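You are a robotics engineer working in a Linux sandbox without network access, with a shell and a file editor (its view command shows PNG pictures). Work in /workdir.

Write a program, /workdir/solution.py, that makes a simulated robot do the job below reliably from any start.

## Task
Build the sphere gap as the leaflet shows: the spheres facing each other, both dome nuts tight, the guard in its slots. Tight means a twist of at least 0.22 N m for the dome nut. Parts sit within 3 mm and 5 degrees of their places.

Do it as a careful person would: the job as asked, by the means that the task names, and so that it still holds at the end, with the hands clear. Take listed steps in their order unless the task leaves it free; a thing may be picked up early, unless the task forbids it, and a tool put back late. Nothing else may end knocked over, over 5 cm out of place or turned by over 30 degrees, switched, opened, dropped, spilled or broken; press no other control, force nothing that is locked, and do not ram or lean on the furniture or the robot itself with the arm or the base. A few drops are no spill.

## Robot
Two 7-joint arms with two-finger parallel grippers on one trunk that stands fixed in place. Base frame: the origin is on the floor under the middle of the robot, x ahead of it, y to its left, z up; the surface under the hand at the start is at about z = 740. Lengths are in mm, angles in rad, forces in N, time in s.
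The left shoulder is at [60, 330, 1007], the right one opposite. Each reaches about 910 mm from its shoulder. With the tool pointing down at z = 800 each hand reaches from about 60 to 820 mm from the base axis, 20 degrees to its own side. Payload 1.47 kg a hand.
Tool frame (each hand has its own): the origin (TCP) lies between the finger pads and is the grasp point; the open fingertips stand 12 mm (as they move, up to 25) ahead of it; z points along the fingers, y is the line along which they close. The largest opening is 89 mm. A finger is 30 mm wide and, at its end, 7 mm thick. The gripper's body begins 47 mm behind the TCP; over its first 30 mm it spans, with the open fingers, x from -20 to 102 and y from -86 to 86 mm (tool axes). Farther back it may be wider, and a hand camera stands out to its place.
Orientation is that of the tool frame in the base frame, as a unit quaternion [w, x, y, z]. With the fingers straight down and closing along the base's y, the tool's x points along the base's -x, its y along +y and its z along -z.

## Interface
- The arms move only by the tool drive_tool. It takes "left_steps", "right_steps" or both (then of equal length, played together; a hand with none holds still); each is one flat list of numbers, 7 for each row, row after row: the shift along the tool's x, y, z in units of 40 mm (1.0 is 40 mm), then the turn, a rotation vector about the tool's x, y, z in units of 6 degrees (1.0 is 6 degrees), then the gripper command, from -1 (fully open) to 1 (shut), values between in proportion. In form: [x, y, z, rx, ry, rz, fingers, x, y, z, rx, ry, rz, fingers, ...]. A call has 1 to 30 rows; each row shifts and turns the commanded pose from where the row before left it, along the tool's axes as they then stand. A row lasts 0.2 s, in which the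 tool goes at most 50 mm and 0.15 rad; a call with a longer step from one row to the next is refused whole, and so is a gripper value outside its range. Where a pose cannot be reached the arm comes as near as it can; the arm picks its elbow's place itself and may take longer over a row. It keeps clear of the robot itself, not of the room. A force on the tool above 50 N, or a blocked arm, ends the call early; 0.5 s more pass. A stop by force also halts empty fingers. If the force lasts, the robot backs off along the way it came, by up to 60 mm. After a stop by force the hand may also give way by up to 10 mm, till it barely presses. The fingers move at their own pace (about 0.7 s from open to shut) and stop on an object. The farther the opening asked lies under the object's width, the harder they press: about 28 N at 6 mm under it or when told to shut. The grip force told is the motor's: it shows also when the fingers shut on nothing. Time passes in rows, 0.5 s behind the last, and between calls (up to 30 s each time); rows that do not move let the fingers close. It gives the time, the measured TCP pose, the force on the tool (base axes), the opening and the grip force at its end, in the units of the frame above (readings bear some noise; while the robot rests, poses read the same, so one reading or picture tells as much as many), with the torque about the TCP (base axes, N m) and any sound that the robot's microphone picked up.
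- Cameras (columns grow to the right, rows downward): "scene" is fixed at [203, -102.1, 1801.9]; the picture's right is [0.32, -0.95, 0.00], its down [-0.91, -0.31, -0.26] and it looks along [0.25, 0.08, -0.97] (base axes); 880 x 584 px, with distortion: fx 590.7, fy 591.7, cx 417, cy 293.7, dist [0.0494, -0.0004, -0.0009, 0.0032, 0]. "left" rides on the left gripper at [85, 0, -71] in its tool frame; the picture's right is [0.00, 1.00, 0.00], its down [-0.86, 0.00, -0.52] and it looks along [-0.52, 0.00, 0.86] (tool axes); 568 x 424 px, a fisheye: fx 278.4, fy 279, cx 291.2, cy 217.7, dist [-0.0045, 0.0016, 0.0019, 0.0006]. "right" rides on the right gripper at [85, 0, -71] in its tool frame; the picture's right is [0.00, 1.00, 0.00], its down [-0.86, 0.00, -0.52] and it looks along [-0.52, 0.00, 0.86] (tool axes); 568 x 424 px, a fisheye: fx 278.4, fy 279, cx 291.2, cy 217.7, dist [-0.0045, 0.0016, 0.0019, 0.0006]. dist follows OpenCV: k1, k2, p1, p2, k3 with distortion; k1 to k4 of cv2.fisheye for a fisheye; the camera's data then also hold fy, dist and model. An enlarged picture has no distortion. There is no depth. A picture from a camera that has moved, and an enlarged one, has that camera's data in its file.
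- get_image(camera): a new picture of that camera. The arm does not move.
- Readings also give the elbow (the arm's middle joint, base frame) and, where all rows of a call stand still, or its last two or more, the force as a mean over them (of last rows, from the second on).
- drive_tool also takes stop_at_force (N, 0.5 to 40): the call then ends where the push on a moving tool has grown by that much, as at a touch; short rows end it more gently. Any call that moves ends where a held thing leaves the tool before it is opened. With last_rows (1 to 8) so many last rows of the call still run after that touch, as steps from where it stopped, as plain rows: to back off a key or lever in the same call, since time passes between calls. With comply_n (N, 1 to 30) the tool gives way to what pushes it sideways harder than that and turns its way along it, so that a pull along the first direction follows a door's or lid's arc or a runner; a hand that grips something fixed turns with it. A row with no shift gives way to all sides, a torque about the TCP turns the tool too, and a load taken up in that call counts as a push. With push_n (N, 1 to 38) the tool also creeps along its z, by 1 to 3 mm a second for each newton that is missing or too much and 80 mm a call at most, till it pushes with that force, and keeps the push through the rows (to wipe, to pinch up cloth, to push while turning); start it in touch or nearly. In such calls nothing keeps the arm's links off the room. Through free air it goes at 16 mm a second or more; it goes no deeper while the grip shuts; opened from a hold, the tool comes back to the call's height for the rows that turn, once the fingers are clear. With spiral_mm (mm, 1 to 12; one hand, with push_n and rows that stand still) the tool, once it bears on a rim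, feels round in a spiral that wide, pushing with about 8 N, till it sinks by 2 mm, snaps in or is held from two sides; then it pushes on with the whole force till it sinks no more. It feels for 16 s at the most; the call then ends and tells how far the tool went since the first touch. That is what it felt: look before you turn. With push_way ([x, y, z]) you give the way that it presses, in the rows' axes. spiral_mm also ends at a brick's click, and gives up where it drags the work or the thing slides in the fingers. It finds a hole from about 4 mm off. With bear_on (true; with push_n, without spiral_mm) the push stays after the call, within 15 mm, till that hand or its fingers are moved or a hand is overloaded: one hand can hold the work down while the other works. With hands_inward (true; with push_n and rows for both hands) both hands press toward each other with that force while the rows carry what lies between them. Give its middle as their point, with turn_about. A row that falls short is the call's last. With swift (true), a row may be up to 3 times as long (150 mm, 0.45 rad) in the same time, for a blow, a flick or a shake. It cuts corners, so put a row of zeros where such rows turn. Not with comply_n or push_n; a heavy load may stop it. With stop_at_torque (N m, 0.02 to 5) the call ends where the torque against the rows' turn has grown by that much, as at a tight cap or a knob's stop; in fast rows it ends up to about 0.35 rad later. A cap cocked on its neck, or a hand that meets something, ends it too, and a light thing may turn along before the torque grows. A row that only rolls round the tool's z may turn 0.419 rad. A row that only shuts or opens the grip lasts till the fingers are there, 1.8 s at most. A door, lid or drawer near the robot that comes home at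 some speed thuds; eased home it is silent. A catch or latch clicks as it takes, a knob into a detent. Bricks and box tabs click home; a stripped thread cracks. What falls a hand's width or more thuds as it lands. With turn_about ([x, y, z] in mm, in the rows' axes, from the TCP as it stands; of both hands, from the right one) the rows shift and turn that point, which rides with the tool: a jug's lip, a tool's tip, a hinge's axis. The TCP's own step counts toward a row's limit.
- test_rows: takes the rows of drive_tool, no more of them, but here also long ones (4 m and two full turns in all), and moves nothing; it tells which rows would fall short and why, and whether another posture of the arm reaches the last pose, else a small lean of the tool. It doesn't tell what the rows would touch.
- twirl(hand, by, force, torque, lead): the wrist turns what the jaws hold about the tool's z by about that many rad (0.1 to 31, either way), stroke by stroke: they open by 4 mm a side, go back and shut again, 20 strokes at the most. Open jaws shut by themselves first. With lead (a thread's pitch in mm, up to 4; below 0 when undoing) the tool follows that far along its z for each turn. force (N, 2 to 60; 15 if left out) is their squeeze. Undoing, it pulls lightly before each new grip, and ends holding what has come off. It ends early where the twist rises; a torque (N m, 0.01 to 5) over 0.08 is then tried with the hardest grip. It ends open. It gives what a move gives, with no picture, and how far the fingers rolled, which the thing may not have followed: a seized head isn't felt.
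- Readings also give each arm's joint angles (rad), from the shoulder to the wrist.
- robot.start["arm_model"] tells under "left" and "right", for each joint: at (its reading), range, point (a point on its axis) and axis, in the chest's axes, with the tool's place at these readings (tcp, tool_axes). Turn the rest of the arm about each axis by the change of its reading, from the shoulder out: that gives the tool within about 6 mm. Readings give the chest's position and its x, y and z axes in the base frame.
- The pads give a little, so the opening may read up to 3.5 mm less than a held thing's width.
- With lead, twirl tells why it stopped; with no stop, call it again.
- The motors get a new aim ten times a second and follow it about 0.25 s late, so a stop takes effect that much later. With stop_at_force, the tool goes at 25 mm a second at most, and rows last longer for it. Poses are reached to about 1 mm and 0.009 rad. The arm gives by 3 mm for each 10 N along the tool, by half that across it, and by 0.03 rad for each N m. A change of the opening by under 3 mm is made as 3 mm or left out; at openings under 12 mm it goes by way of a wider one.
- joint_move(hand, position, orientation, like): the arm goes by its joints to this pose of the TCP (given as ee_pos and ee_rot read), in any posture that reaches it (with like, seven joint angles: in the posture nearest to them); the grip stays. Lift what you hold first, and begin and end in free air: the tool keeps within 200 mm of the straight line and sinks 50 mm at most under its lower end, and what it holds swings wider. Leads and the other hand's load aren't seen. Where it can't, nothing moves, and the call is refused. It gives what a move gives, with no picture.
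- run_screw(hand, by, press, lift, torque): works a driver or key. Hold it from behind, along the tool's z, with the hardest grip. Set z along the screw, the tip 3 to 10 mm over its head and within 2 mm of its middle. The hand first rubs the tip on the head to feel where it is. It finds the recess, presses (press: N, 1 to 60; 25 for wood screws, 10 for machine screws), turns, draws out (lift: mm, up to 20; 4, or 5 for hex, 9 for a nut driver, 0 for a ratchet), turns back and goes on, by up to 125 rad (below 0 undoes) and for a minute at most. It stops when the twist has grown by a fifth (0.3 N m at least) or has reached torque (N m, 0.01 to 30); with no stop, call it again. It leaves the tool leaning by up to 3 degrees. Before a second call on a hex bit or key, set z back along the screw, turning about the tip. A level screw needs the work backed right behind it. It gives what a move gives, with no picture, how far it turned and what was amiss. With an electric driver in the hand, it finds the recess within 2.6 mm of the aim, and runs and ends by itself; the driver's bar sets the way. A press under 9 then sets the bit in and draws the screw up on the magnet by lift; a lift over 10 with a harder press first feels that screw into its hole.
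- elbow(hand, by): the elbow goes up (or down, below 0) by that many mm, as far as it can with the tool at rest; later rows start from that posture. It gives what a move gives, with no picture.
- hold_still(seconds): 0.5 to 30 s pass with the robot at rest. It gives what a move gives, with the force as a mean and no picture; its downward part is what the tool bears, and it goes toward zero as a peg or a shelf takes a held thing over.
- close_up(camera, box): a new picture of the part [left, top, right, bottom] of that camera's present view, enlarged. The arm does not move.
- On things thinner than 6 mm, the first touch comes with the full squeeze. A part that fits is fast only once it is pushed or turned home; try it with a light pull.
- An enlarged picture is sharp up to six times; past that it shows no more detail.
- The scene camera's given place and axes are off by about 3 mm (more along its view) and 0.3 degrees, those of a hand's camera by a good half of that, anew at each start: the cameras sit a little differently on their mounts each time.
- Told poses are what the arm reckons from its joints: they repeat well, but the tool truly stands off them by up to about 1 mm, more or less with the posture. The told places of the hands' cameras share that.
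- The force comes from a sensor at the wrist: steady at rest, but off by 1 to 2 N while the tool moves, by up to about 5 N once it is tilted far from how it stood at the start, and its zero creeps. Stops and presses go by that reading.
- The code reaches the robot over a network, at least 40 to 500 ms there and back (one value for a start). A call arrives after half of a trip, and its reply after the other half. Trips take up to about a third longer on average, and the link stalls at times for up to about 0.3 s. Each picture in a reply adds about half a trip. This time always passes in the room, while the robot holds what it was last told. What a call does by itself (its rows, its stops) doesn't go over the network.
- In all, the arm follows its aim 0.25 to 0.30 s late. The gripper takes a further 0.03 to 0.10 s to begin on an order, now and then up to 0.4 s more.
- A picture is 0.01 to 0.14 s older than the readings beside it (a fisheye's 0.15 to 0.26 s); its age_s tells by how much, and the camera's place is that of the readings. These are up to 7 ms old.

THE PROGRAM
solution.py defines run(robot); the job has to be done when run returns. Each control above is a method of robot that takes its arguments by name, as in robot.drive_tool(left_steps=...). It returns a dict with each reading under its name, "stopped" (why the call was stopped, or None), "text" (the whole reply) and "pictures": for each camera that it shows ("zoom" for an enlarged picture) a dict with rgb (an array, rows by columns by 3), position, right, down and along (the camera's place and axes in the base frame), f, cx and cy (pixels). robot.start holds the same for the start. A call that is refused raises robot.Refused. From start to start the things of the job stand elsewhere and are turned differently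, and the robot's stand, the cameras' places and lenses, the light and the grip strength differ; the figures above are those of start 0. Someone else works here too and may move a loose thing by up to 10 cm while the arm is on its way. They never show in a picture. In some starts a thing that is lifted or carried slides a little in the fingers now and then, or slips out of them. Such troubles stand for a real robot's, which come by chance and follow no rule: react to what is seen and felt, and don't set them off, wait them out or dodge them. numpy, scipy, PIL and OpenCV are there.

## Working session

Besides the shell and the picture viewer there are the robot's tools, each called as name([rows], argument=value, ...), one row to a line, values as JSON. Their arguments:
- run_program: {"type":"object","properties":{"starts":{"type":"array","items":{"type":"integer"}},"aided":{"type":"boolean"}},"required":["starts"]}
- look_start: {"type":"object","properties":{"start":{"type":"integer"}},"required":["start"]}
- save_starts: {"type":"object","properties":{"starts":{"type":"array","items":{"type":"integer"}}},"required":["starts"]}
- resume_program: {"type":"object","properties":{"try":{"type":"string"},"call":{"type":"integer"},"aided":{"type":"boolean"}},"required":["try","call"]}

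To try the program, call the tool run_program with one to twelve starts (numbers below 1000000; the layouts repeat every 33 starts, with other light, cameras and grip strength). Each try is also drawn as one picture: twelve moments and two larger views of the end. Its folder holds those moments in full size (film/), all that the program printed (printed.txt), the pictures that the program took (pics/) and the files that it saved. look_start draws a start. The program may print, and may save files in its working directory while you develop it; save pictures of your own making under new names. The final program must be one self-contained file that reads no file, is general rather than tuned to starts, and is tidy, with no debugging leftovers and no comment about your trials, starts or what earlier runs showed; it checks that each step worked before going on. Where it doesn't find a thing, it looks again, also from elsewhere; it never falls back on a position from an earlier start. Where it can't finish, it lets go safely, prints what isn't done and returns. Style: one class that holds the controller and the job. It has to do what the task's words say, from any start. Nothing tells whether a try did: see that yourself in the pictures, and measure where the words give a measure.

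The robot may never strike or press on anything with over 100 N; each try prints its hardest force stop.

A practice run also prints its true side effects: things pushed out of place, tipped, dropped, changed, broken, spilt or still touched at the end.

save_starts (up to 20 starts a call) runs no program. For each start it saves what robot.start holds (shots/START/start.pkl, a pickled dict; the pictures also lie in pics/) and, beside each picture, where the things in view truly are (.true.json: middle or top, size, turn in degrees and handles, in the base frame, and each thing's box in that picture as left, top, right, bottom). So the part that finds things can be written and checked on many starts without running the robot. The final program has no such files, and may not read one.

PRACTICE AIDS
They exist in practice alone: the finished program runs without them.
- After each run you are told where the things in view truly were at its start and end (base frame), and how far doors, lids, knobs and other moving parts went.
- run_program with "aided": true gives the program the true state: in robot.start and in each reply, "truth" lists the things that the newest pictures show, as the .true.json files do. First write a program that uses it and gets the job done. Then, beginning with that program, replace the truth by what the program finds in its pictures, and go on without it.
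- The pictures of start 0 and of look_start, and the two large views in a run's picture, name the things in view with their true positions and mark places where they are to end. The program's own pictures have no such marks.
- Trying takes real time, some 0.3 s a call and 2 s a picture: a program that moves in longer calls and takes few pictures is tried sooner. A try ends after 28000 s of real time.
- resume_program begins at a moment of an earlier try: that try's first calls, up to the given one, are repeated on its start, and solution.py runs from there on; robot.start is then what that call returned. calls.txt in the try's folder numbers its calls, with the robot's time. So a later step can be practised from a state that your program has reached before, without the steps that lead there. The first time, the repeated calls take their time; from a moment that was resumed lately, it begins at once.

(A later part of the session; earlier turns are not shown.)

```bash
sed -n 1,520p /workdir/solution.py
```

```text
"""Builds the sphere gap: two posts, two electrodes, two dome nuts and the guard."""
from contextlib import suppress
from functools import lru_cache, partial
from itertools import product
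from types import SimpleNamespace as Record

import cv2
import numpy as np
from scipy.spatial import cKDTree
from scipy.spatial.transform import Rotation

TABLE = 740.0
LOWEST_ELBOW = TABLE + 320
HANDS = {"left": 1, "right": -1}
FULL_OPENING = 89.0
UP = np.array([0.0, 0.0, 1.0])
DOWNWARD = np.diag([-1.0, 1.0, -1.0, 1.0])


# ---------------------------------------------------------------- poses

def pose(place=(0, 0, 0), turn=(0, 0, 0)):
    """A 4 x 4 pose from a place and a rotation vector."""
    result = np.eye(4)
    result[:3, :3] = cv2.Rodrigues(np.array(turn, float))[0]
    result[:3, 3] = place
    return result


def poses(places, turns):
    """Many poses at once."""
    places, turns = np.broadcast_arrays(np.array(places, float), np.array(turns, float))
    result = np.tile(np.eye(4), (len(places), 1, 1))
    result[:, :3, :3] = Rotation.from_rotvec(turns.copy()).as_matrix()
    result[:, :3, 3] = places
    return result


def spin(axis, degrees):
    return pose(turn=np.eye(3)["xyz".index(axis)] * np.radians(degrees))


def raised(frame, height):
    return pose(UP * height) @ frame


def inverse(frame):
    return np.linalg.inv(frame)


def carry(frame, points):
    """Points of a frame (or of many frames) in its parent's axes."""
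    return points @ np.swapaxes(frame[..., :3, :3], -1, -2) + frame[..., None, :3, 3]


def length(vectors):
    return np.linalg.norm(vectors, axis=-1)


def unit(vectors):
    return vectors / np.maximum(length(vectors), 1e-9)[..., None]


def turn_of(frame):
    return Rotation.from_matrix(frame[:3, :3]).as_rotvec()


def close_by(one, other, shift=20.0, degrees=20.0):
    miss = inverse(one) @ other
    return length(miss[:3, 3]) < shift and length(turn_of(miss)) < np.radians(degrees)


def wrapped(angle):
    return (angle + np.pi) % (2 * np.pi) - np.pi


def lean_and_yaw(tool):
    """Splits a tool's orientation into a turn about the vertical and a lean after it."""
    axis = np.cross(-UP, tool[:3, 2])
    lean = unit(axis) * np.arctan2(length(axis), -tool[2, 2])
    level = pose(turn=-lean) @ tool @ DOWNWARD
    return lean, np.arctan2(level[1, 0], level[0, 0])


def between(start, end, shares, laps=0):
    """Tool poses on the straight way from start to end, with whole extra laps of yaw."""
    (lean0, yaw0), (lean1, yaw1) = lean_and_yaw(start), lean_and_yaw(end)
    shares = np.asarray(shares, float)[:, None]
    yaws = yaw0 + shares * (wrapped(yaw1 - yaw0) + 2 * np.pi * laps)
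    places = start[:3, 3] + shares * (end[:3, 3] - start[:3, 3])
    return poses(places, lean0 + shares * (lean1 - lean0)) @ poses((0, 0, 0), yaws * UP) @ DOWNWARD


def rows_along(path):
    """The shifts (mm) and turns (degrees) in the tool's own axes that lead along a path."""
    steps = inverse(path[:-1]) @ path[1:]
    return np.c_[steps[:, :3, 3], Rotation.from_matrix(steps[:, :3, :3]).as_rotvec(degrees=True)]


# ---------------------------------------------------------------- the arm

def arm_state(arm, joints):
    """The tool's pose in the chest's axes and each joint's point and axis."""
    frame, points, axes = np.eye(4), [], []
    for point, axis, angle in zip(arm.points, arm.axes, joints - arm.zero):
        points.append(frame[:3, :3] @ point + frame[:3, 3])
        axes.append(frame[:3, :3] @ axis)
        step = pose(turn=axis * angle)
        step[:3, 3] = point - step[:3, :3] @ point
        frame = frame @ step
    return frame @ arm.tool, np.array(points), np.array(axes)


def follow(arm, joints, path):
    """The joint angles at the end of a path of tool poses, and the least room on the way:
    below zero, a joint nears its end or the elbow sinks to where it might touch things."""
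    room = np.inf
    for target in inverse(arm.chest) @ path:
        for _ in range(8):
            tool, points, axes = arm_state(arm, joints)
            miss = np.r_[(target[:3, 3] - tool[:3, 3]) / 300, turn_of(target @ inverse(tool))]
            if length(miss) < 0.01:
                break
            gain = np.c_[np.cross(axes, tool[:3, 3] - points) / 300, axes].T
            joints = joints + gain.T @ np.linalg.solve(gain @ gain.T + 0.003 * np.eye(6), miss)
        else:
            return joints, -np.inf
        play = np.minimum(joints - arm.range[:, 0], arm.range[:, 1] - joints).min()
        room = min(room, play - 0.12, (carry(arm.chest, points)[3, 2] - LOWEST_ELBOW) / 500)
    return joints, room


# ---------------------------------------------------------------- shapes

SIDES = unit(np.array([side for side in np.mgrid[-2:3, -2:3, -2:3].reshape(3, -1).T
                       if np.abs(side).max() == 2], np.float32))


def block(paint, x, y, z, role="solid"):
    """A box between the given limits. Roles: solid, clear (see-through), mark (only its rim
    shows) and bulk (takes room, shows no edge)."""
    limits = np.array([(-side, side) if np.isscalar(side) else side for side in (x, y, z)], float)
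    return Record(paint=paint, role=role, middle=limits.mean(1), half=np.ptp(limits, axis=1) / 2,
                  round=np.zeros(3, bool))


def drum(paint, radius, z, x=0.0, y=0.0, role="solid"):
    piece = block(paint, (x - radius, x + radius), (y - radius, y + radius), z, role)
    piece.round[:2] = True
    return piece


def ball(paint, radius, z):
    piece = drum(paint, radius, z)
    piece.round[:] = True
    return piece


def packed(pieces):
    return Record(**{key: np.array([getattr(piece, key) for piece in pieces]).reshape(-1, 3)
                     for key in ("middle", "half", "round")})


def distance(solids, points):
    """How far points lie outside a set of solids."""
    nearest = np.full(len(points), np.inf, np.float32)
    points = np.ascontiguousarray(points.T, np.float32)
    for middle, half, curved in zip(np.float32(solids.middle), np.float32(solids.half), solids.round):
        offsets = np.abs(points - middle[:, None])
        beyond = offsets - half[:, None]
        if curved[0]:
            beyond[curved] = -1e3
            beyond[0] = (np.sqrt(((offsets / half[:, None])[curved] ** 2).sum(0)) - 1) * half[0]
        nearest = np.minimum(nearest, np.sqrt((np.maximum(beyond, 0) ** 2).sum(0)) + np.minimum(beyond.max(0), 0))
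    return nearest


def hidden(solids, points, eye, grow=-0.4):
    """Which points the solids hide from the eye."""
    half = np.maximum(solids.half + grow, 0.05)
    start = (points[:, None] - solids.middle) / half
    way = (eye - points)[:, None] / half + 1e-9
    ends = np.stack([(-1 - start) / way, (1 - start) / way])
    near, far = ends.min(0).max(-1), ends.max(0).min(-1)
    a = (way * way * solids.round).sum(-1) + 1e-12
    b = (start * way * solids.round).sum(-1) / a
    root = b * b - ((start * start * solids.round).sum(-1) - 1) / a
    span = np.sqrt(np.maximum(root, 0))
    return ((np.maximum(near, np.maximum(-b - span, 0)) < np.minimum(far, np.minimum(span - b, 1)))
            & (root > 0)).any(1)


def subdivided(line, scale, spacing):
    steps = np.ceil(length(np.diff(line, axis=0) * scale) / spacing).astype(int)
    return np.concatenate([np.linspace(a, b, n, endpoint=False)
                           for a, b, n in zip(line, line[1:], steps)] + [line[-1:]])


def facets(piece, spacing):
    """A piece's surface as small facets (place, normal, area) and the edges between them
    (place, direction, the normals at both sides, length)."""
    if piece.round[0]:
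        angles = np.linspace(0, 2 * np.pi, 4 * int(4 + piece.half[0] / 2) + 1)
        ring = np.c_[np.cos(angles), np.sin(angles)]
    else:
        corners = np.array([(1, 1), (-1, 1), (-1, -1), (1, -1), (1, 1)], float)
        ring = subdivided(corners, piece.half[:2], spacing)
    if piece.round[2]:
        angles = np.linspace(0.01, np.pi - 0.01, 29)
        side = np.c_[np.sin(angles), -np.cos(angles)]
    else:
        corners = np.array([(0.01, -1), (1, -1), (1, 1), (0.01, 1)])
        side = subdivided(corners, (piece.half[:2].max(), piece.half[2]), spacing)
    grid = np.dstack([side[:, None, :1] * ring, np.tile(side[:, 1:], len(ring))])
    grid = grid * piece.half + piece.middle
    normals = np.cross(grid[:-1, 1:] - grid[1:, :-1], grid[1:, 1:] - grid[:-1, :-1])
    middles = (grid[:-1, :-1] + grid[1:, 1:] + grid[:-1, 1:] + grid[1:, :-1]) / 4
    faces = np.dstack([middles, unit(normals), length(normals) / 2]).reshape(-1, 7)
    normals = unit(normals)
    edges = np.concatenate([
        np.dstack([(a + b) / 2, unit(b - a), one, other, length(b - a)]).reshape(-1, 13)
        for a, b, one, other in (
            (grid[1:-1, :-1], grid[1:-1, 1:], normals[:-1], normals[1:]),
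            (grid[:-1, :-1], grid[1:, :-1], np.roll(normals, 1, axis=1), normals))])
    return faces, edges[(edges[:, 6:9] * edges[:, 9:12]).sum(1) < 0.9999]


def seen_edges(model, eye):
    """The edges of a thing that face an eye in its frame, with the directions across them."""
    rays = unit(eye - model.edges)
    facing = np.einsum("nsk,nk->ns", model.sides, rays) > 0
    rim = facing[:, 0] != facing[:, 1]
    index = np.flatnonzero(rim | (model.sharp & facing[:, 0]))
    index = index[~hidden(model.opaque, model.edges[index] + UP * 2.5 * model.through[index, None], eye)]
    outward, rays, sharp = model.sides[index].sum(1), rays[index], model.sharp[index]
    across = np.cross(np.where(sharp[:, None], model.along[index], np.cross(outward, rays)), rays)
    return Record(places=model.edges[index], rim=rim[index], index=index,
                  weights=model.weights[index] * np.where(sharp, length(across), 0.8),
                  across=unit(across) * np.where((across * outward).sum(1) < 0, -1, 1)[:, None])


def probes(model, faces, edges, spacing):
    """Places where each paint should show and, just outside the outline, where it should not,
    with the weight that each has from each side; and a sample of the edges seen from each side."""
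    chance, paints = np.random.default_rng(0), np.unique(faces[:, 7])
    inner, outer = (np.concatenate([
        chance.choice(rows[rows[:, column] == paint], count // len(paints))
        for paint in paints]) for rows, column, count in ((faces, 7, 300), (edges, 13, 180)))
    halo = outer[:, :3] + 2 * spacing * unit(outer[:, 6:9] + outer[:, 9:12])
    weights, rims = [], []
    for side in SIDES:
        seen = ~hidden(model.opaque, inner[:, :3] + 0.5 * inner[:, 3:6], 1e4 * side)
        clear = ~hidden(model.solids, halo - 1e3 * side, 1e4 * side, spacing / 2)
        weights.append(np.r_[seen * np.maximum(inner[:, 3:6] @ side, 0), -0.4 * clear])
        line = seen_edges(model, 1e4 * side)
        of_paint = edges[line.index, 13].astype(int)
        running = np.cumsum(line.weights / np.bincount(of_paint, line.weights)[of_paint] ** 0.7)
        chosen = np.searchsorted(running, running[-1] * np.arange(0.5, 80) / 80)
        rims.append(np.r_[line.places[chosen], (line.places + line.across)[chosen]])
    return Record(places=np.r_[inner[:, :3], halo].astype(np.float32), weights=np.float32(weights),
                  paints=np.r_[inner[:, 7], outer[:, 13]].astype(int), rims=np.float32(rims))


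def shape(pieces, spacing=2.5):
    """A rigid thing: its solids, samples of its surface, its edges and probes of its looks."""
    solids = packed([piece for piece in pieces if piece.role != "mark"])
    opaque = packed([piece for piece in pieces if piece.role in ("solid", "bulk")])
    faces, edges = [], []
    for number, piece in enumerate(pieces):
        skin, rims = facets(piece, spacing)
        paint = list(PAINTS).index(piece.paint)
        if piece.role == "mark":
            rims = rims[rims[:, 2] > piece.middle[2] + piece.half[2] - 1e-6]
            rims[:, 6:12] = np.r_[UP, UP]
        else:
            skin = skin[distance(solids, skin[:, :3] + 0.3 * skin[:, 3:6]) > 0]
            faces.append(np.c_[skin, np.full((len(skin), 2), (paint, number))])
            rims = rims[distance(solids, rims[:, :3] + 0.2 * (rims[:, 6:9] + rims[:, 9:12])) > 0.05]
        rims[:, 12] *= 0.5 if piece.role == "clear" else 1
        if piece.role != "bulk":
            edges.append(np.c_[rims, np.full((len(rims), 2), (paint, piece.role == "mark"))])
    faces, edges = np.concatenate(faces), np.concatenate(edges)
    cells = np.round(np.c_[faces[:, :3] / (1.4 * spacing), 0.6 * faces[:, 3:6]])
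    faces = faces[np.unique(cells, axis=0, return_index=True)[1]]
    sharp = ((edges[:, 6:9] * edges[:, 9:12]).sum(1) < 0.5) | (edges[:, 14] > 0)
    low, high = faces[:, :3].min(0), faces[:, :3].max(0)
    model = Record(solids=solids, opaque=opaque, middle=(low + high) / 2, half=(high - low) / 2,
                   skin=faces[:, :3], paints=faces[:, 7].astype(int), parts=faces[:, 8].astype(int),
                   edges=edges[:, :3], along=edges[:, 3:6], sides=edges[:, 6:12].reshape(-1, 2, 3),
                   weights=edges[:, 12], sharp=sharp, through=edges[:, 14] > 0)
    model.probes = probes(model, faces, edges, spacing)
    cloud = np.r_[model.edges[sharp], model.skin]
    model.cloud = cloud[np.unique(np.round(cloud / (1.7 * spacing)), axis=0, return_index=True)[1]]
    return model


# ---------------------------------------------------------------- the kit, in mm

# Beside the table's grey: lightness and its spread, the two tints, their spread along and across.
PAINTS = {
    "table": (0.0, 0.25, 0.0, 0.0, 0.025, 0.025),
    "brass": (0.0, 0.5, 0.33, 0.8, 0.3, 0.06),
    "yellow": (0.4, 0.25, 0.19, 0.33, 0.2, 0.04),
    "copper": (0.1, 0.45, 0.56, 0.41, 0.17, 0.04),
    "wood": (0.1, 0.3, 0.41, 0.47, 0.09, 0.025),
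    "plate": (-0.35, 0.25, 0.45, 0.18, 0.13, 0.025),
    "glaze": (-0.2, 0.4, 0.3, 0.08, 0.16, 0.03),
    "steel": (0.35, 0.45, 0.06, 0.04, 0.05, 0.025),
    "black": (-0.55, 0.3, 0.06, 0.03, 0.04, 0.025),
    "paper": (0.35, 0.35, 0.1, 0.11, 0.03, 0.02),
    "glass": (0.45, 0.22, -0.04, 0.015, 0.05, 0.03),
}
SOCKET_X, SOCKET_TOP, SLOT_Y, SLOT_TOP = 75.0, 33.2, 32.0, 23.0

SHAPES = {
    "base": shape(
        [block("plate", 120, 54, (0, 14))]
        + [piece for side in (1, -1) for piece in (
            drum("steel", 20, (14, SOCKET_TOP), side * SOCKET_X),
            block("black", side * SOCKET_X + np.array([-8.25, 8.25]), 8.25, (20, SOCKET_TOP), "mark"),
            block("steel", 45, side * SLOT_Y + np.array([-6.8, 6.8]), (14, SLOT_TOP)),
            drum("steel", 5.5, (14, 15.3), side * 109.5, 44),
            drum("steel", 5.5, (14, 15.3), side * 109.5, -44))]),
    "post": shape(
        [block("steel", 8, 8, (0, 18)), drum("steel", 18, (18, 27)),
         drum("glaze", 13, (27, 92.6), role="bulk"), block("brass", 26, 12, (92.6, 104.3)),
         drum("brass", 10, (104.3, 124), role="bulk")]
        + [drum("glaze", 18.8, (29.2 + 13 * shed, 30.4 + 13 * shed)) for shed in range(5)], 2),
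    "electrode": shape(
        [drum("black", 11.8, (-60.8, -29)), drum("steel", 4.8, (-29, 27)),
         drum("steel", 7, (27, 32)), ball("copper", 19.85, (30.1, 69.8))], 2),
    "nut": shape([drum("brass", 16.7, (0.4, 13)), ball("brass", 16, (3.6, 23.8)),
                  drum("brass", 12.7, (0, 1))], 2),
    "guard": shape(
        [block("glass", 40, 34, (141.6, 145.2), "clear"), drum("black", 10.7, (145.5, 167.6))]
        + [piece for side in (1, -1) for piece in (
            block("glass", 40, side * SLOT_Y + np.array([-2, 2]), (0, 141.6), "clear"),
            block("yellow", 40.2, side * SLOT_Y + np.array([-2.2, 2.2]), (20.9, 28)))], 3),
    "holder": shape(
        [block("wood", 55, 105, (0, 10))]
        + [piece for x in (32, -32) for piece in (
            drum("wood", 21, (10, 32), x, 70), drum("black", 11.5, (20, 32), x, 70, "mark"))]
        + [piece for y in (-74.5, -4.5) for piece in (
            block("wood", 26, (y - 12.5, y + 12.5), (10, 32)),
            block("wood", 12.5, (y - 12.5, y - 6.5), (32, 40)),
            block("wood", 12.5, (y + 6.5, y + 12.5), (32, 40)))], 3),
    "leaflet": shape([block("paper", 210, (0, 3), (0, 304))], 6),
    "next bench": shape([block("table", (-640, -372), (-300, 22), (0, 110)),
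                         block("table", (-640, -372), (22, 220), (0, 26))], 12),
    "open fingers": shape(
        [piece for side in (1, -1) for piece in (
            block("black", 14.6, side * 48.5 + np.array([-4.0, 4.0]), (-25, 11.1)),
            block("black", 15, side * 48.5 + np.array([-4.5, 4.5]), (-26, -16), "bulk"))], 1.5),
}


# ---------------------------------------------------------------- pictures

def pixels(view, points):
    """Where points of the base frame show in a view."""
    camera = view.camera.astype(points.dtype)
    x, y, z = np.moveaxis((points - camera[:3, 3]) @ camera[:3, :3], -1, 0)
    if view.lens is None:
        scale = 1 / np.maximum(z, 1.0)
    else:
        radius = np.sqrt(x * x + y * y + 1e-6)
        angle, bend = np.arctan2(radius, z), 0.0
        for term in view.lens[::-1]:
            bend = (bend + term) * angle * angle
        scale = angle * (1 + bend) / radius
    return np.stack([x * scale * view.focus[0] + view.centre[0], y * scale * view.focus[1] + view.centre[1]], -1)


def sampled(image, places):
    """The image's values at pixel places; zero outside it."""
    flat = places.reshape(-1, 2).astype(np.float32)
    rows = np.pad(flat, ((0, 512 - len(flat) % 512), (0, 0))).reshape(-1, 512, 2)
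    values = cv2.remap(image, rows, None, cv2.INTER_LINEAR)
    return values.reshape(-1, *image.shape[2:])[:len(flat)].reshape(places.shape[:-1] + image.shape[2:])


def in_sight(view, points, others=()):
    """Which points lie in the picture, hidden neither by the hand nor by other things."""
    eye = view.camera[:3, 3]
    free = sampled(view.valid, pixels(view, points)) > 0.99
    for solids, frame, grow in [(view.hand, view.tool, 1.5)] + [
            (item.shape.opaque, item.frame, 0.0) for item in [*others, *view.screens]]:
        back = inverse(frame)
        free[free] = ~hidden(solids, carry(back, points[free]), carry(back, eye[None]), grow)
    return free


def outline(model, frame, view, others=()):
    """The edges of a thing that a view shows. For the hand's own parts, others is None."""
    line = seen_edges(model, carry(inverse(frame), view.camera[None, :3, 3]))
    places = carry(frame, line.places)
    keep = line.rim if others is None else in_sight(view, places, others)
    return Record(places=places[keep], across=line.across[keep] @ frame[:3, :3].T, weights=line.weights[keep])


def edge_marks(model, frame, view, others, reach):
    """Looks across each edge of a thing for the steps in the picture, up to reach mm away."""
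    line = outline(model, frame, view, others)
    middle = pixels(view, line.places)
    step = pixels(view, line.places + line.across) - middle
    line.grain = 1 / np.maximum(length(step), 1e-3)
    if not len(middle):
        return None
    count = int(np.clip(reach / np.median(line.grain), 3, 45)) + 2
    offsets = np.arange(-count, count + 1.0)
    step = unit(step)
    places = middle[:, None] + offsets[:, None] * step[:, None]
    beside = step[:, None, ::-1] * (-1.5, 1.5)
    tones = sum(sampled(view.tones, places + k * beside) for k in (-1, 0, 1)) / 3
    slope = length(tones[:, 2:] - tones[:, :-2])
    slope *= sampled(view.valid, places[:, 1:-1]) > 0.99
    low, peak, high = slope[:, :-2], slope[:, 1:-1], slope[:, 2:]
    crest = (peak > low) & (peak >= high)
    shift = np.clip((high - low) / (2 * (2 * peak - low - high) + 1e-9), -0.5, 0.5)
    line.offsets = (offsets[2:-2] + shift) * line.grain[:, None]
    line.strength = crest * peak ** 2 / (peak ** 2 + view.faint ** 2)
    return line


def pulled(line, moved, width):
    """Where the nearby steps draw each edge, and how firmly."""
    gaps = line.offsets - moved[:, None]
    width = np.hypot(width, 0.7 * line.grain)[:, None]
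    pull = line.strength ** 2 * np.exp(-0.5 * (gaps / width) ** 2)
    total = pull.sum(1)
    return (pull * gaps).sum(1) / (total + 1e-9), total / (total + 0.25)


def levers(line, frame):
    """How far each edge moves across itself for a small shift and turn of a frame."""
    arms = (line.places - frame[:3, 3]) @ frame[:3, :3]
    across = line.across @ frame[:3, :3]
    return np.c_[across, np.cross(arms, across)]


def fitted(model, frame, views, others=(), reach=6.0, slack=(10, 10, 10, 0.2, 0.2, 0.2), pivot=None):
    """Moves a thing till its edges lie on the pictures' steps. The slack says how far it may
    shift and turn along the axes of the pivot. Gives the pose and the share of edges met."""
    pivot = frame if pivot is None else pivot
    held, stiff = inverse(pivot) @ frame, np.diag(1 / np.array(slack, float) ** 2)
    total, met = np.zeros(6), 0.0
    for span in (reach, reach / 2, min(reach / 3, 2.0)):
        now = pivot @ pose(total[:3], total[3:])
        lines = [line for line in (edge_marks(model, now @ held, view, others, span)
                                   for view in views) if line]
        if not lines:
            return frame, 0.0
        gains, change = [levers(line, now) for line in lines], np.zeros(6)
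        for width in np.geomspace(span / 2, span / 6, 6):
            matrix, drive = stiff.copy(), -stiff @ (total + change)
            for line, gain in zip(lines, gains):
                gaps, line.firm = pulled(line, gain @ change, width)
                weights = line.firm * line.weights / (4 * (0.25 + line.grain ** 2))
                matrix += gain.T @ (gain * weights[:, None])
                drive += gain.T @ (weights * gaps)
            change += np.linalg.solve(matrix, drive)
        total += change
        met = sum(line.firm @ line.weights for line in lines) / sum(line.weights.sum() for line in lines)
    return pivot @ pose(total[:3], total[3:]) @ held, met


def camera_mount(base, wide_views, base_views):
    """How a hand's camera sits off its told place, from its own fingers nearby and the base afar."""
    stiff = np.diag(1 / np.array([1.5, 1.5, 2, 0.002, 0.002, 0.002, 5, 5, 0.3, 5e-4, 5e-4, 0.03]) ** 2)
    total = np.zeros(12)
    for width in np.geomspace(2.5, 0.5, 8):
        mount, frame = pose(total[:3], total[3:6]), base @ pose(total[6:9], total[9:])
        matrix, drive = stiff.copy(), -stiff @ total
        for views, kind, trust in ((wide_views, "open fingers", 0.3), (base_views, "base", 0.05)):
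            for view in views:
                view.camera, fixed = view.told @ mount, kind == "base"
                line = edge_marks(SHAPES[kind], frame if fixed else view.tool, view,
                                  () if fixed else None, 3.5 * width)
                if line:
                    gaps, firm = pulled(line, np.zeros(len(line.places)), width)
                    weights = trust * firm * line.weights / (4 * (0.25 + line.grain ** 2))
                    gain = np.c_[-levers(line, view.camera), fixed * levers(line, frame)]
                    matrix += gain.T @ (gain * weights[:, None])
                    drive += gain.T @ (weights * gaps)
        total += np.linalg.solve(matrix, drive)
    return pose(total[:3], total[3:6]), base @ pose(total[6:9], total[9:])


# ---------------------------------------------------------------- the hand

def tip_lead(opening):
    """How far the fingertips stand ahead of the TCP."""
    return float(np.interp(opening, (0, 22, 34, 50, 70, 89), (25.1, 25.4, 24.8, 23, 19, 12.3)))


def hand_pieces(opening):
    """The gripper in its tool frame: the two pads first, the camera and its stalk last."""
    inner, tip = opening / 2, tip_lead(opening)
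    knee_y = np.interp(opening, (0, 34, 89), (53, 69, 87))
    knee_z = np.interp(opening, (0, 34, 89), (-33, -42, -60))
    fingers = [block("black", x, sorted(side * np.array(y)), z) for x, y, z in (
        (16, (inner, inner + 7), (tip - 40, tip)),
        (8, (inner + 5, inner + 14.5), (tip - 45, tip - 8.5)),
        (14, (inner + 1, inner + 20), (-50, tip - 40)),
        (10, (inner + 15, inner + 36), (-70, tip - 50)),
        (8, (45, knee_y), (-90, knee_z))) for side in (1, -1)]
    return fingers + [
        block("paper", (-19, 31), 53, (-85, -47)), block("paper", (-30, 37), 53, (-150, -85)),
        block("black", (-57, -30), 18, (-122, -81)), drum("paper", 40, (-300, -150)),
        block("black", (35, 80), 6, (-128, -88)), block("black", (74, 112), 15, (-101, -65))]


def make_view(picture, tool, opening):
    camera = pose(picture["position"])
    axes = np.array([picture[key] for key in ("right", "down", "along")], float).T
    camera[:3, :3] = Rotation.from_matrix(axes).as_matrix()
    rgb = np.asarray(picture["rgb"], np.float32)
    wide = picture.get("model") == "fisheye"
    logs = np.log(cv2.GaussianBlur(rgb, (0, 0), 0.7) + 12)
    tones = np.dstack([logs.mean(2), 1.5 * (logs[..., 0] - logs[..., 1]), 1.2 * (logs[..., 1] - logs[..., 2])])
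```

```bash
sed -n 520,1000p /workdir/solution.py
```

```text
    tones = np.dstack([logs.mean(2), 1.5 * (logs[..., 0] - logs[..., 1]), 1.2 * (logs[..., 1] - logs[..., 2])])
    valid = np.zeros(rgb.shape[:2], np.float32)
    valid[2:-2, 2:-2] = 1
    centre = float(picture["cx"]), float(picture["cy"])
    if wide:
        valid *= length(np.dstack(np.mgrid[:len(valid), :valid.shape[1]][::-1]) - centre) < 280
    slopes = length(tones[2:] - tones[:-2])
    return Record(camera=camera, told=camera, tool=tool, hand=packed(hand_pieces(opening)[:-2]),
                  focus=(float(picture["f"]), float(picture.get("fy", picture["f"]))), centre=centre,
                  lens=[float(term) for term in picture["dist"]] if wide else None, tones=tones, valid=valid,
                  screens=[], faint=0.04 + 2 * float(np.median(slopes)))


# ---------------------------------------------------------------- finding things by their paints

HAND = shape(hand_pieces(FULL_OPENING)[:-5], 6)


def grid(xs, ys, z=TABLE):
    return np.stack(np.meshgrid(xs, ys, [z]), -1).reshape(-1, 3).astype(float)


def table_tones(view, middle):
    """The tones that a view shows where the table should be."""
    ground = grid(middle[0] + np.arange(-180, 130, 8), middle[1] + np.arange(-280, 281, 8))
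    return sampled(view.tones, pixels(view, ground[in_sight(view, ground)]))


def table_tint(views, middle):
    """The commonest tint on the table: the colour cast of the camera that took the views."""
    tints = np.concatenate([table_tones(view, middle)[:, 1:] for view in views])
    tint = np.median(tints, 0)
    for width in (0.2, 0.1, 0.05, 0.03, 0.02):
        tint = np.average(tints, 0, np.exp(-0.5 * (length(tints - tint) / width) ** 2) + 1e-12)
    return tint


def covered(view, points, pieces):
    """The pixels within the outline of each group of points."""
    mask = np.zeros(view.valid.shape, np.uint8)
    places = np.clip(pixels(view, points), -3000, 3000).astype(np.int32)
    for piece in np.unique(pieces):
        cv2.fillConvexPoly(mask, cv2.convexHull(places[pieces == piece]), 1)
    return cv2.dilate(mask, np.ones((3, 3), np.uint8)) > 0


def read_paints(view, tint, middle):
    """Notes for each pixel of a view how likely it shows each paint."""
    tones = table_tones(view, middle)
    grey = tones[length(tones[:, 1:] - tint) < 0.04, 0]
    level = np.median(grey if len(grey) > 20 else view.tones[..., 0])
    light, red, yellow = np.moveaxis(view.tones - np.float32([level, *tint]), -1, 0)
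    odds = []
    for mean, spread, a, b, along, across in PAINTS.values():
        cos, sin = (float(f(np.arctan2(b, a))) for f in (np.cos, np.sin))
        miss = (((light - mean) / spread) ** 2 + (((red - a) * cos + (yellow - b) * sin) / along) ** 2
                + (((yellow - b) * cos - (red - a) * sin) / across) ** 2)
        odds.append((1 + miss / 8) ** -5.5 / (spread * along * across) ** 0.7)
    odds = np.array(odds)
    view.paints = np.float16(odds / (odds.sum(0) + 2))
    view.claimed = np.full(light.shape, 0.15, np.float32)
    view.open = view.valid * ~covered(view, carry(view.tool, HAND.skin), HAND.parts)
    across, down = (cv2.Sobel(view.tones, -1, *order) / 4 for order in ((1, 0), (0, 1)))
    steps = np.array([((across * np.cos(angle) + down * np.sin(angle)) ** 2).sum(-1)
                      for angle in np.arange(8) * np.pi / 8], np.float32)
    steps = steps / (steps + view.faint ** 2) * (steps / (steps.max(0) + 1e-9)) ** 3
    view.steps = np.float16([cv2.GaussianBlur(step, (0, 0), 0.8) for step in steps])


def claim(thing, views):
    """Marks the pixels that a thing explains, so that they speak for no other thing."""
    model = thing.shape
    points = carry(thing.frame, model.skin)
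    for view in views:
        rim = np.zeros(view.open.size, np.uint8)
        rim[cells(view, pixels(view, outline(model, thing.frame, view).places))] = 1
        view.steps[:, cv2.dilate(rim.reshape(view.open.shape), np.ones((3, 3), np.uint8)) > 0] *= 0.3
        for paint in np.unique(model.paints):
            chosen = model.paints == paint
            mask = covered(view, points[chosen], model.parts[chosen])
            if thing.kind == "leaflet" or thing.fixed and thing.kind in ("post", "electrode", "nut"):
                view.open[mask] *= 0.2
                view.claimed[mask] = np.maximum(view.claimed[mask], 0.6 * view.paints[1:, mask].max(0))
            else:
                view.claimed[mask] = np.maximum(view.claimed[mask], view.paints[paint][mask])


def cells(view, places):
    """The running numbers of the pixels at these places."""
    height, width = view.open.shape
    return (np.clip(places[..., 1] + 0.5, 0, height - 1).astype(np.int32) * width
            + np.clip(places[..., 0] + 0.5, 0, width - 1).astype(np.int32))


def likeness(model, frames, views, stride=1, edges=0.7):
    """How well the paints and the edges of a thing in each of many poses agree with the views."""
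    probes, frames = model.probes, frames.astype(np.float32)
    points, paints = carry(frames, probes.places[::stride]), probes.paints[::stride]
    gain, weight = 0.0, 0.015 * len(paints) * len(views)
    met, count = 0.0, 5.0 * len(views)
    for view in views:
        rays = np.einsum("nk,nkj->nj", view.camera[:3, 3] - points.mean(1), frames[:, :3, :3])
        sides, at = (rays @ SIDES.T).argmax(1), cells(view, pixels(view, points))
        share = probes.weights[sides, ::stride] * view.open.take(at)
        fresh = view.paints.take(paints * view.open.size + at) - view.claimed.take(at)
        gain += (share * np.maximum(fresh, np.where(share > 0, -0.15, 0))).sum(1)
        weight += np.maximum(share, 0).sum(1)
        if edges:
            inner, outer = np.split(pixels(view, carry(frames, probes.rims[sides])), 2, axis=1)
            ways = np.round(np.arctan2(*(outer - inner).T[::-1]).T * 8 / np.pi).astype(np.int32) % 8
            at = cells(view, inner)
            met += (view.open.take(at) * view.steps.take(ways * view.open.size + at)).sum(1)
            count += view.open.take(at).sum(1)
    return gain / weight + edges * met / count


def shaken(known, frames, steps):
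    """Poses shifted and turned about the thing's plainest spot."""
    pivots = poses(carry(frames, np.array([known.spot]))[:, 0], (0, 0, 0))
    return pivots @ poses(steps[:, :3], steps[:, 3:]) @ inverse(pivots) @ frames


def climbed(known, model, frame, views, boldness=1.0):
    """The pose nearby with the best likeness; on the way the thing is tried turned all round."""
    chance, frames, tries = np.random.default_rng(0), frame[None], np.arange(72)
    for scale in (0.8, None, 0.5, 0.3, None, 0.4, 0.2, 0.1):
        steps = (scale or 0.15) * boldness * chance.normal(size=(72, 6)) * known.spread
        if scale:
            parents = frames[tries % len(frames)]
        else:
            axis = UP if known.round else frames[0, :3, 2]
            parents = shaken(known, frames[:1], np.outer(tries * known.swing, np.r_[0, 0, 0, axis]))
        frames = np.r_[frames, shaken(known, parents, steps)]
        lowest = carry(frames, model.skin[::9])[..., 2].min(1)
        scores = likeness(model, frames, views, 2) - 0.03 * np.maximum(TABLE - 1 - lowest, 0)
        frames = frames[np.argsort(-scores)[:5]]
    return frames[0]


def candidates(kind, places, views, count):
    """The most promising poses of a kind of thing that rests at one of the places, best first."""
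    model, known, chance, found = SHAPES[kind], KINDS[kind], np.random.default_rng(0), []
    for rest, yaws in known.rests:
        rest = pose(-carry(rest, model.middle[None])[0] * (1, 1, 0)) @ rest
        frames = poses(places, (0, 0, 0)) @ np.array([spin("z", yaw) @ rest for yaw in yaws])[:, None]
        scores = np.concatenate([likeness(model, row, views, 9, 0) for row in frames])
        frames = frames.reshape(-1, 4, 4)[np.argsort(-scores)[:400]]
        frames = np.tile(frames, (4, 1, 1))
        frames = shaken(known, frames, 0.6 * chance.normal(size=(len(frames), 6)) * known.spread)
        scores, middles = likeness(model, frames, views, 4), carry(frames, model.middle[None])[:, 0]
        for _ in range(count):
            best = scores.argmax()
            found.append(climbed(known, model, frames[best], views))
            scores[length(middles - middles[best]) < 2.5 * known.step] -= 0.15
    return np.array(found)[np.argsort(-likeness(model, np.array(found), views))]


def habits(step, spread, rests, spot=0, swing=5, round=False):
    """How a kind of thing is looked for: the grid's step, the spread of guesses, the ways it rests
    (tilt, roll, height, yaws) and the place of its plainest spot along its axis."""
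    return Record(step=step, spread=np.array(spread), spot=(0, 0, spot), swing=np.radians(swing), round=round,
                  rests=[(raised(spin("y", tilt) @ spin("z", roll), height), range(*yaws))
                         for tilt, roll, height, yaws in rests])


KINDS = {
    "base": habits(16, (8, 8, 0, 0, 0, 0.1), [(0, 0, 0, (0, 180, 12))], swing=0),
    "leaflet": habits(24, (12, 30, 0, 0, 0, 0.06), [(30, -90, 0, (-40, 41, 8))], swing=0),
    "holder": habits(24, (12, 12, 0, 0, 0, 0.12), [(0, 0, 0, (0, 360, 15))], swing=180),
    "guard": habits(14, (7, 7, 3, 0.03, 0.03, 0.15), [
        (0, 0, 0, (0, 180, 15)), (0, 0, 18, (75, 106, 15)),
        (90, 90, 34, (0, 360, 20)), (90, 0, 40, (0, 360, 20))], spot=84),
    "post": habits(16, (7, 7, 7, 0.15, 0.15, 0.2), [
        (0, 0, 4, (0, 180, 45)), (90, 45, 22, (0, 360, 24)), (50, 45, 6, (0, 360, 30))], spot=104),
    "electrode": habits(16, (7, 7, 7, 0.12, 0.12, 0.15), [
        (86, 0, 18, (0, 360, 20)), (90, 0, 34, (0, 360, 20))], spot=50, round=True),
    "nut": habits(10, (5, 5, 4, 0, 0, 0), [(0, 0, 3, (1,))], spot=10, round=True),
}


def painted(views, middle):
    for hand in HANDS:
        mine = [view for view in views if view.side == hand]
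        tint = table_tint(mine, middle)
        for view in mine:
            read_paints(view, tint, middle)
    return views


# ---------------------------------------------------------------- where things belong

STEPS = {"post": 2, "electrode": 2, "nut": 2, "guard": 1}
POST_SEAT, ROD_HEIGHT, NUT_HEIGHT, NUT_TRAVEL, GUARD_SEAT = 16.0, 111.0, 120.0, 4.0, 14.0
ENTRY = {"post": 18.0, "electrode": 18.0, "nut": 4.0, "guard": 9.0}
# The bench's left and front edges in the base's axes, and how high parts go while they are near them.
OPEN_EDGES, LOW_LIFTS = np.array([320.0, 215.0]), {"post": 28.0, "electrode": 42.0}
# The tilts at which a nut stays put, and one from which it falls back on its feet.
NUT_RESTS, SELF_RIGHTING = (0, 107, 146, 180), 30


def thing(kind, frame, fixed=False, model=None):
    """Something on the bench. A fixed one is not to be moved: furniture or a part in its seat."""
    return Record(kind=kind, shape=model or SHAPES[kind], frame=frame, fixed=fixed, tight=False, views=[])


def middle_of(item):
    return carry(item.frame, item.shape.middle[None])[0]


def nearness(item, places):
    """How near a thing comes to any of the places, seen from above."""
    points = np.array([place.frame[:2, 3] for place in places])
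    return length(carry(item.frame, item.shape.cloud)[:, None, :2] - points).min()


def settle(item):
    """Sets a thing that all but stands upright quite so, and one that all but rests on the table on it."""
    if item.kind == "electrode":
        item.frame[2, 3] += np.clip(TABLE - carry(item.frame, item.shape.skin)[:, 2].min(), 0, 3.5)
    elif item.kind != "leaflet" and tilt_of(item.frame[:3, 2]) < (15 if item.kind == "nut" else 4):
        pivot = pose(middle_of(item))
        item.frame = pivot @ pose(turn=np.cross(item.frame[:3, 2], UP)) @ inverse(pivot) @ item.frame
        if item.frame[2, 3] < TABLE + 3:
            item.frame[2, 3] = TABLE


def tilt_of(axes):
    """The angle in degrees between the vertical and these directions."""
    return np.degrees(np.arccos(np.clip(axes[..., 2], -1, 1)))


def seats(kind, base, things):
    """Where parts of a kind belong, each place with the thing that bears it there."""
    if kind == "guard":
        return [Record(frame=raised(base.frame, GUARD_SEAT), bearer=base)]
    found = []
    for side in (1, -1):
        socket = base.frame @ pose((side * SOCKET_X, 0, POST_SEAT)) @ spin("z", 90 + side * 90)
        if kind == "post":
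            found.append(Record(frame=socket, bearer=base))
        for post in things:
            if kind != "post" and post.kind == "post" and post.fixed and sits(post, socket, 3):
                top = post.frame @ spin("z", 180 * (post.frame[:3, 0] @ socket[:3, 0] < 0))
                rod = pose(UP * ROD_HEIGHT) @ spin("y", 90)
                found.append(Record(frame=top @ (rod if kind == "electrode" else pose(UP * NUT_HEIGHT)), bearer=post))
    return found


def sits(part, frame, slack=1.0):
    """Whether a part is at the given place, allowing for its symmetry and a nut's travel."""
    miss = middle_of(part) - carry(frame, part.shape.middle[None])[0]
    off, askew = inverse(frame) @ part.frame, 0.0
    if part.kind == "nut":
        miss[2] -= np.clip(miss[2], -NUT_TRAVEL, 0)
    else:
        askew = max(tilt_of(off[:3, 2]), 0 if KINDS[part.kind].round else np.degrees(abs(off[1, 0])))
    return max(length(miss[:2]) / 2.5, abs(miss[2]) / 4, askew / 4) < slack


def open_seats(kind, base, things):
    return [seat for seat in seats(kind, base, things)
            if not any(part.kind == kind and part.fixed and sits(part, seat.frame, 3) for part in things)]


def in_leaflet(points, things):
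    """Whether points lie in or behind the leaflet, whose pictures show parts too."""
    for item in things:
        if item.kind == "leaflet":
            across, behind, _ = carry(inverse(item.frame), points).T
            return (np.abs(across) < item.shape.half[0]) & (behind > -8)
    return np.zeros(len(points), bool)


def things_in(views, base, before):
    """All things that the views show. Seated parts keep what was known of them if they still show
    or are clamped by a tight nut."""
    def stays(part):
        return (any(nut.tight and length((nut.frame - part.frame)[:2, 3]) < 10 for nut in before)
                or likeness(part.shape, part.frame[None], views)[0] > (0.4 if part.kind == "nut" else 0.18))

    claim(base, views)
    things = [base] + [part for part in before if part.fixed and part.kind in STEPS and stays(part)]
    for part in things[1:]:
        claim(part, views)
    for kind in ("leaflet", "holder", "guard", "post", "electrode", "nut"):
        model, known = SHAPES[kind], KINDS[kind]
        count = STEPS.get(kind, 1) - sum(item.kind == kind for item in things)
        if not count:
            continue
        places = carry(base.frame, grid(np.arange(-410, 361, known.step), np.arange(-290, 221, known.step), 0))
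        likely = (open_seats(kind, base, things) if kind in STEPS else []) + [old for old in before if old.kind == kind]
        frames = np.array([*candidates(kind, places[~in_leaflet(places, things)], views, 2 * count + 1),
                           *(climbed(known, model, place.frame, views, 0.3) for place in likely)])
        frames = list(frames[~in_leaflet(carry(frames, model.middle[None])[:, 0], things)])
        for _ in range(min(count, len(frames))):
            scores = likeness(model, np.array(frames), views)
            if scores.max() < 0.27:
                break
            item = thing(kind, frames.pop(scores.argmax()), kind not in STEPS)
            item.frame, _ = fitted(model, item.frame, views, things, 5,
                                   known.spread + (0, 0, 0.3, 0.002, 0.002, 0.002), pose(middle_of(item)))
            settle(item)
            things.append(item)
            claim(item, views)
    return things


def studied(part, wide_views, others):
    """The pose of a part that is not upright, tried in its enlarged views with all rolls."""
    slack, pivot = (5, 5, 5, 0.15, 0.15, 0.15), pose(middle_of(part))
    fits = [fitted(part.shape, part.frame @ pose(UP * along) @ spin("z", roll), part.views, others, 7, slack, pivot)
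            for roll in range(0, 1 if KINDS[part.kind].round else 180, 20) for along in (-7, 0, 7)]
    frame = max(fits, key=lambda fit: fit[1])[0]
    return fitted(part.shape, frame, part.views + wide_views, others, 3, slack, pivot)[0]


def way_up(nut, view, others):
    """The pose in which a nut rests on what is under it, judged from a close view."""
    middle, points, fits = middle_of(nut), scenery(others).points, []
    floor = points[(length(points[:, :2] - middle[:2]) < 8) & (points[:, 2] < middle[2]), 2].max(initial=TABLE)
    view = Record(**{**vars(view), "tones": cv2.GaussianBlur(view.tones, (0, 0), 1.5)})
    for tilt, way, yaw in product(NUT_RESTS, (UP, middle - view.camera[:3, 3]), range(0, 360, 20)):
        rest = spin("z", yaw) @ pose((2, 0, 0)) @ spin("y", tilt) @ pose(-nut.shape.middle)
        pivot = pose(middle + way * (floor - carry(rest, nut.shape.skin)[:, 2].min() - middle[2]) / way[2])
        fits.append(fitted(nut.shape, pivot @ rest, [view], others, 7, (5, 5, 1, 0.03, 0.03, 0.2), pivot))
    frame = max(fits, key=lambda fit: fit[1])[0]
    return nut.frame if tilt_of((inverse(nut.frame) @ frame)[:3, 2]) < 10 else frame


def level_roll(frame):
    """The turn about a frame's z, in degrees, that brings its y level or, if it is upright, square."""
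    x, y = (0.02, 0, 1) @ frame[:3, :2]
    return np.degrees(np.arctan2(y, x))


def alike(part, frame):
    """The poses in which a part looks as it does in the given one."""
    if KINDS[part.kind].round:
        rolls = level_roll(frame) - level_roll(part.frame) + np.arange(0, 360, 15)
    else:
        rolls = np.array([0, 180])
    return frame @ poses((0, 0, 0), np.outer(np.radians(rolls), UP))


def parking(part, base, things, lean=None):
    """Free places on the table for a part, at its usual rest or with a lean, and their costs."""
    spots = carry(base.frame, grid(np.arange(-280, 281, 20), np.arange(-60, 161, 20), 0))
    others = [item for item in things if item is not part]
    outlines = cKDTree(np.concatenate([carry(item.frame, item.shape.cloud)[:, :2] for item in others]))
    costs = (length(spots - middle_of(part)) + length(spots - base.frame[:3, 3])) / 250
    costs += (np.maximum(110 - outlines.query(spots[:, :2])[0], 0) / 30) ** 2
    costs[length(spots - base.frame[:3, 3]) < 130] = np.inf
    rest = spin("y", -lean) @ spin("z", -level_roll(part.frame)) if lean else KINDS[part.kind].rests[0][0]
    rest = pose(-carry(rest, part.shape.middle[None])[0]) @ rest
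    rest = raised(rest, 5 * (lean == SELF_RIGHTING) - carry(rest, part.shape.skin)[:, 2].min())
    found = []
    for _ in range(14):
        best = costs.argmin()
        for yaw in range(0, 360, 20):
            frame = pose(spots[best]) @ spin("z", yaw) @ rest
            points = carry(frame, part.shape.cloud[::5])
            on_table = (np.abs(carry(inverse(base.frame), points)[:, :2] - (0, 40)) < (310, 160)).all()
            if on_table and outlines.query(points[:, :2])[0].min() > 20:
                found.append(Record(frame=frame, bearer=None, cost=costs[best]))
        costs[length(spots - spots[best]) < 50] = np.inf
    return found


# ---------------------------------------------------------------- room for the hand

MARGINS = {"base": 2.0, "holder": 2.5, "leaflet": 5.0, "next bench": 3.0, "hand": 10.0}
HOVER, TRAVEL_HEIGHT, MOST_TILT, LEVEL = 70.0, TABLE + 225, 62.0, 92.0
NUT_WIDTH, NUT_OPENING = 33.4, 44.0

# Places along the part's axis, width, ways round it, pitches, depths on the pads, cost, whether it is
# good for seating and, for a grip off the axis, how far off.
ALL_ROUND = range(0, 360, 15)
GRIPS = {
    "post": [((98.5,), 24.0, (0, 180), (0, 15, 30, 45), (7.5,), 0.0, True),
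             ((98.5,), 24.0, (0, 180), (60, 75, 90), (12,), 0.5, False),
             ((98.5,), 52.0, (90, 270), (0, 15, 30, 45), (9, 5), 1.5, True),
             ((68.8, 75.0, 55.8), 37.6, ALL_ROUND, (45, 60, 75, 90, 120), (9, 13, 6), 1.0, False)],
    "electrode": [((-45.0, -51.0), 23.6, ALL_ROUND, (-90, -75, -105, -60, -120), (9, 6, 4), 0.0, True),
                  ((2.0, 9.0, -11.0), 9.6, ALL_ROUND, (-90, -70, -110), (9, 6, 4), 1.5, False),
                  ((50.0,), 39.7, ALL_ROUND, (-90, -70, -110), (12,), 6.0, False)],
    "nut": [((9.5,), NUT_WIDTH, ALL_ROUND, (0, 15, 30), (7,), 0.0, True),
            ((9.5,), NUT_WIDTH, ALL_ROUND, (0, 15, 30), (3.5,), 3.0, True),
            ((12.0,), NUT_WIDTH, ALL_ROUND, (75, 90), (6, 4), 1.0, False),
            ((6.0,), NUT_WIDTH, ALL_ROUND, (135, 150), (6,), 1.0, False)],
    "guard": [((135.0,), 68.0, (0, 180), (0, 15, 30), (12,), 0.0, True),
              ((135.0, 110.0), 68.0, (0, 180), (45, 60, 75, 90), (12, -10), 1.0, False),
              ((135.0,), 80.0, (90, 270), (45, 60, 75, 90), (12,), 2.0, False),
              ((157.0,), 21.6, ALL_ROUND, (0, 25, 45, 90), (7,), 3.0, False),
              ((89.0, 112.0, 62.0), 4.0, (0, 180), (45, 60, 75, 90, 110), (-14,), 3.0, False, SLOT_Y, -SLOT_Y)],
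}


def grips_on(part, seating, lean):
    """The ways to hold a part that is to be set down with a lean: the tool's pose in the
    part's frame, the width and a cost, which counts the tool's least tilt at the end too."""
    found = []
    for alongs, width, ways, pitches, depths, cost, good, *asides in GRIPS[part.kind]:
        first, both_ways = level_roll(part.frame) * (ways is ALL_ROUND), sorted({*pitches, *-np.array(pitches)})
        for along, aside, way, pitch, depth in product(alongs, asides or [0], ways, both_ways, depths):
            tool = (pose((0, aside, along)) @ spin("z", first + way) @ spin("y", pitch) @ DOWNWARD
                    @ pose(UP * (depth - tip_lead(width))))
            tilt, later = tilt_of(-(part.frame @ tool)[:3, 2]), abs(abs(pitch) - lean)
            if tilt < MOST_TILT and later < LEVEL and (good or not seating):
                flaws = 0.3 * (pitch not in pitches) + 0.8 * depths.index(depth) + 1.2 * (along != alongs[0])
                found.append(Record(tool=tool, width=width, depth=depth, later=later,
                                    cost=cost + flaws + (tilt ** 2 + later ** 2) / 625))
    return sorted(found, key=lambda grip: grip.cost)


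@lru_cache(maxsize=None)
def hand_solids(width, opening, swept=0.0):
    """The room that the hand takes between two openings, and as it backs off by swept mm."""
    solids = packed(hand_pieces(width) + (hand_pieces(opening)[:10] if opening != width else []))
    solids.middle[:, 2] -= swept / 2
    solids.half[:, 2] += swept / 2
    return solids


def scenery(things, care=1.0):
    """Things as points, with the margin that is to be kept from each thing and from the table."""
    clouds = [carry(item.frame, item.shape.cloud) for item in things]
    margins = [MARGINS.get(item.kind, 2.0 if item.fixed else 4.0) for item in things]
    return Record(points=np.concatenate(clouds), margins=care * np.array(margins + [1.5]),
                  owners=np.repeat(np.arange(len(things)), [len(cloud) for cloud in clouds]),
                  loose=np.array([not item.fixed for item in things] + [False]))


def gaps(solids, frame, scene, far=40.0):
    """The gap between solids in a frame and each thing of a scene; the table comes last."""
    local = (scene.points - frame[:3, 3]) @ frame[:3, :3]
    low, high = (solids.middle - solids.half).min(0), (solids.middle + solids.half).max(0)
    near = ((local > low - far) & (local < high + far)).all(1)
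    result = np.full(len(scene.margins), far)
    np.minimum.at(result, scene.owners[near], distance(solids, local[near]))
    drop = solids.half * np.abs(frame[2, :3])
    drop = length(drop * solids.round) + (drop * ~solids.round).sum(1)
    result[-1] = (carry(frame, solids.middle)[:, 2] - drop).min() - TABLE
    return result


def crowding(solids, frame, scene):
    """A cost for how near solids come to things; infinite within a margin."""
    room = gaps(solids, frame, scene) / scene.margins - 1
    return np.inf if room.min() < 0 else 0.6 * np.minimum(scene.margins, 5) @ np.maximum(1 - room / 3, 0) ** 2


def picks(part, scene, seating, lean):
    """The grips for which there is room round a part, the cheapest first."""
    found, itself = [], scenery([part])
    for grip in grips_on(part, seating, lean):
        tool, options = part.frame @ grip.tool, []
        if len(found) > 12 and grip.cost > np.median([pick.cost for pick in found]) + 3:
            break
        if gaps(hand_solids(grip.width, grip.width), tool, itself, 2.0)[0] < -1.5:
            continue
        for spare, cost in ((20, 0.0), (11, 1.5), (7, 3.5)):
            opening = min(grip.width + spare, FULL_OPENING)
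            if gaps(hand_solids(opening, opening, HOVER), tool, itself, 5.0)[0] > 2.5:
                options.append((cost + crowding(hand_solids(grip.width, opening, HOVER), tool, scene), opening))
        if options and min(options)[0] < np.inf:
            found.append(Record(**{**vars(grip), "cost": grip.cost + min(options)[0]}, opening=min(options)[1]))
    return sorted(found, key=lambda pick: pick.cost)


# ---------------------------------------------------------------- ways for the arm

WRIST, FULL_REACH = 247.0, 715.0


def backed(tool, by):
    return tool @ pose(-UP * by)


def shoulder_of(arm):
    return carry(arm.chest, arm.points[:1])[0]
```

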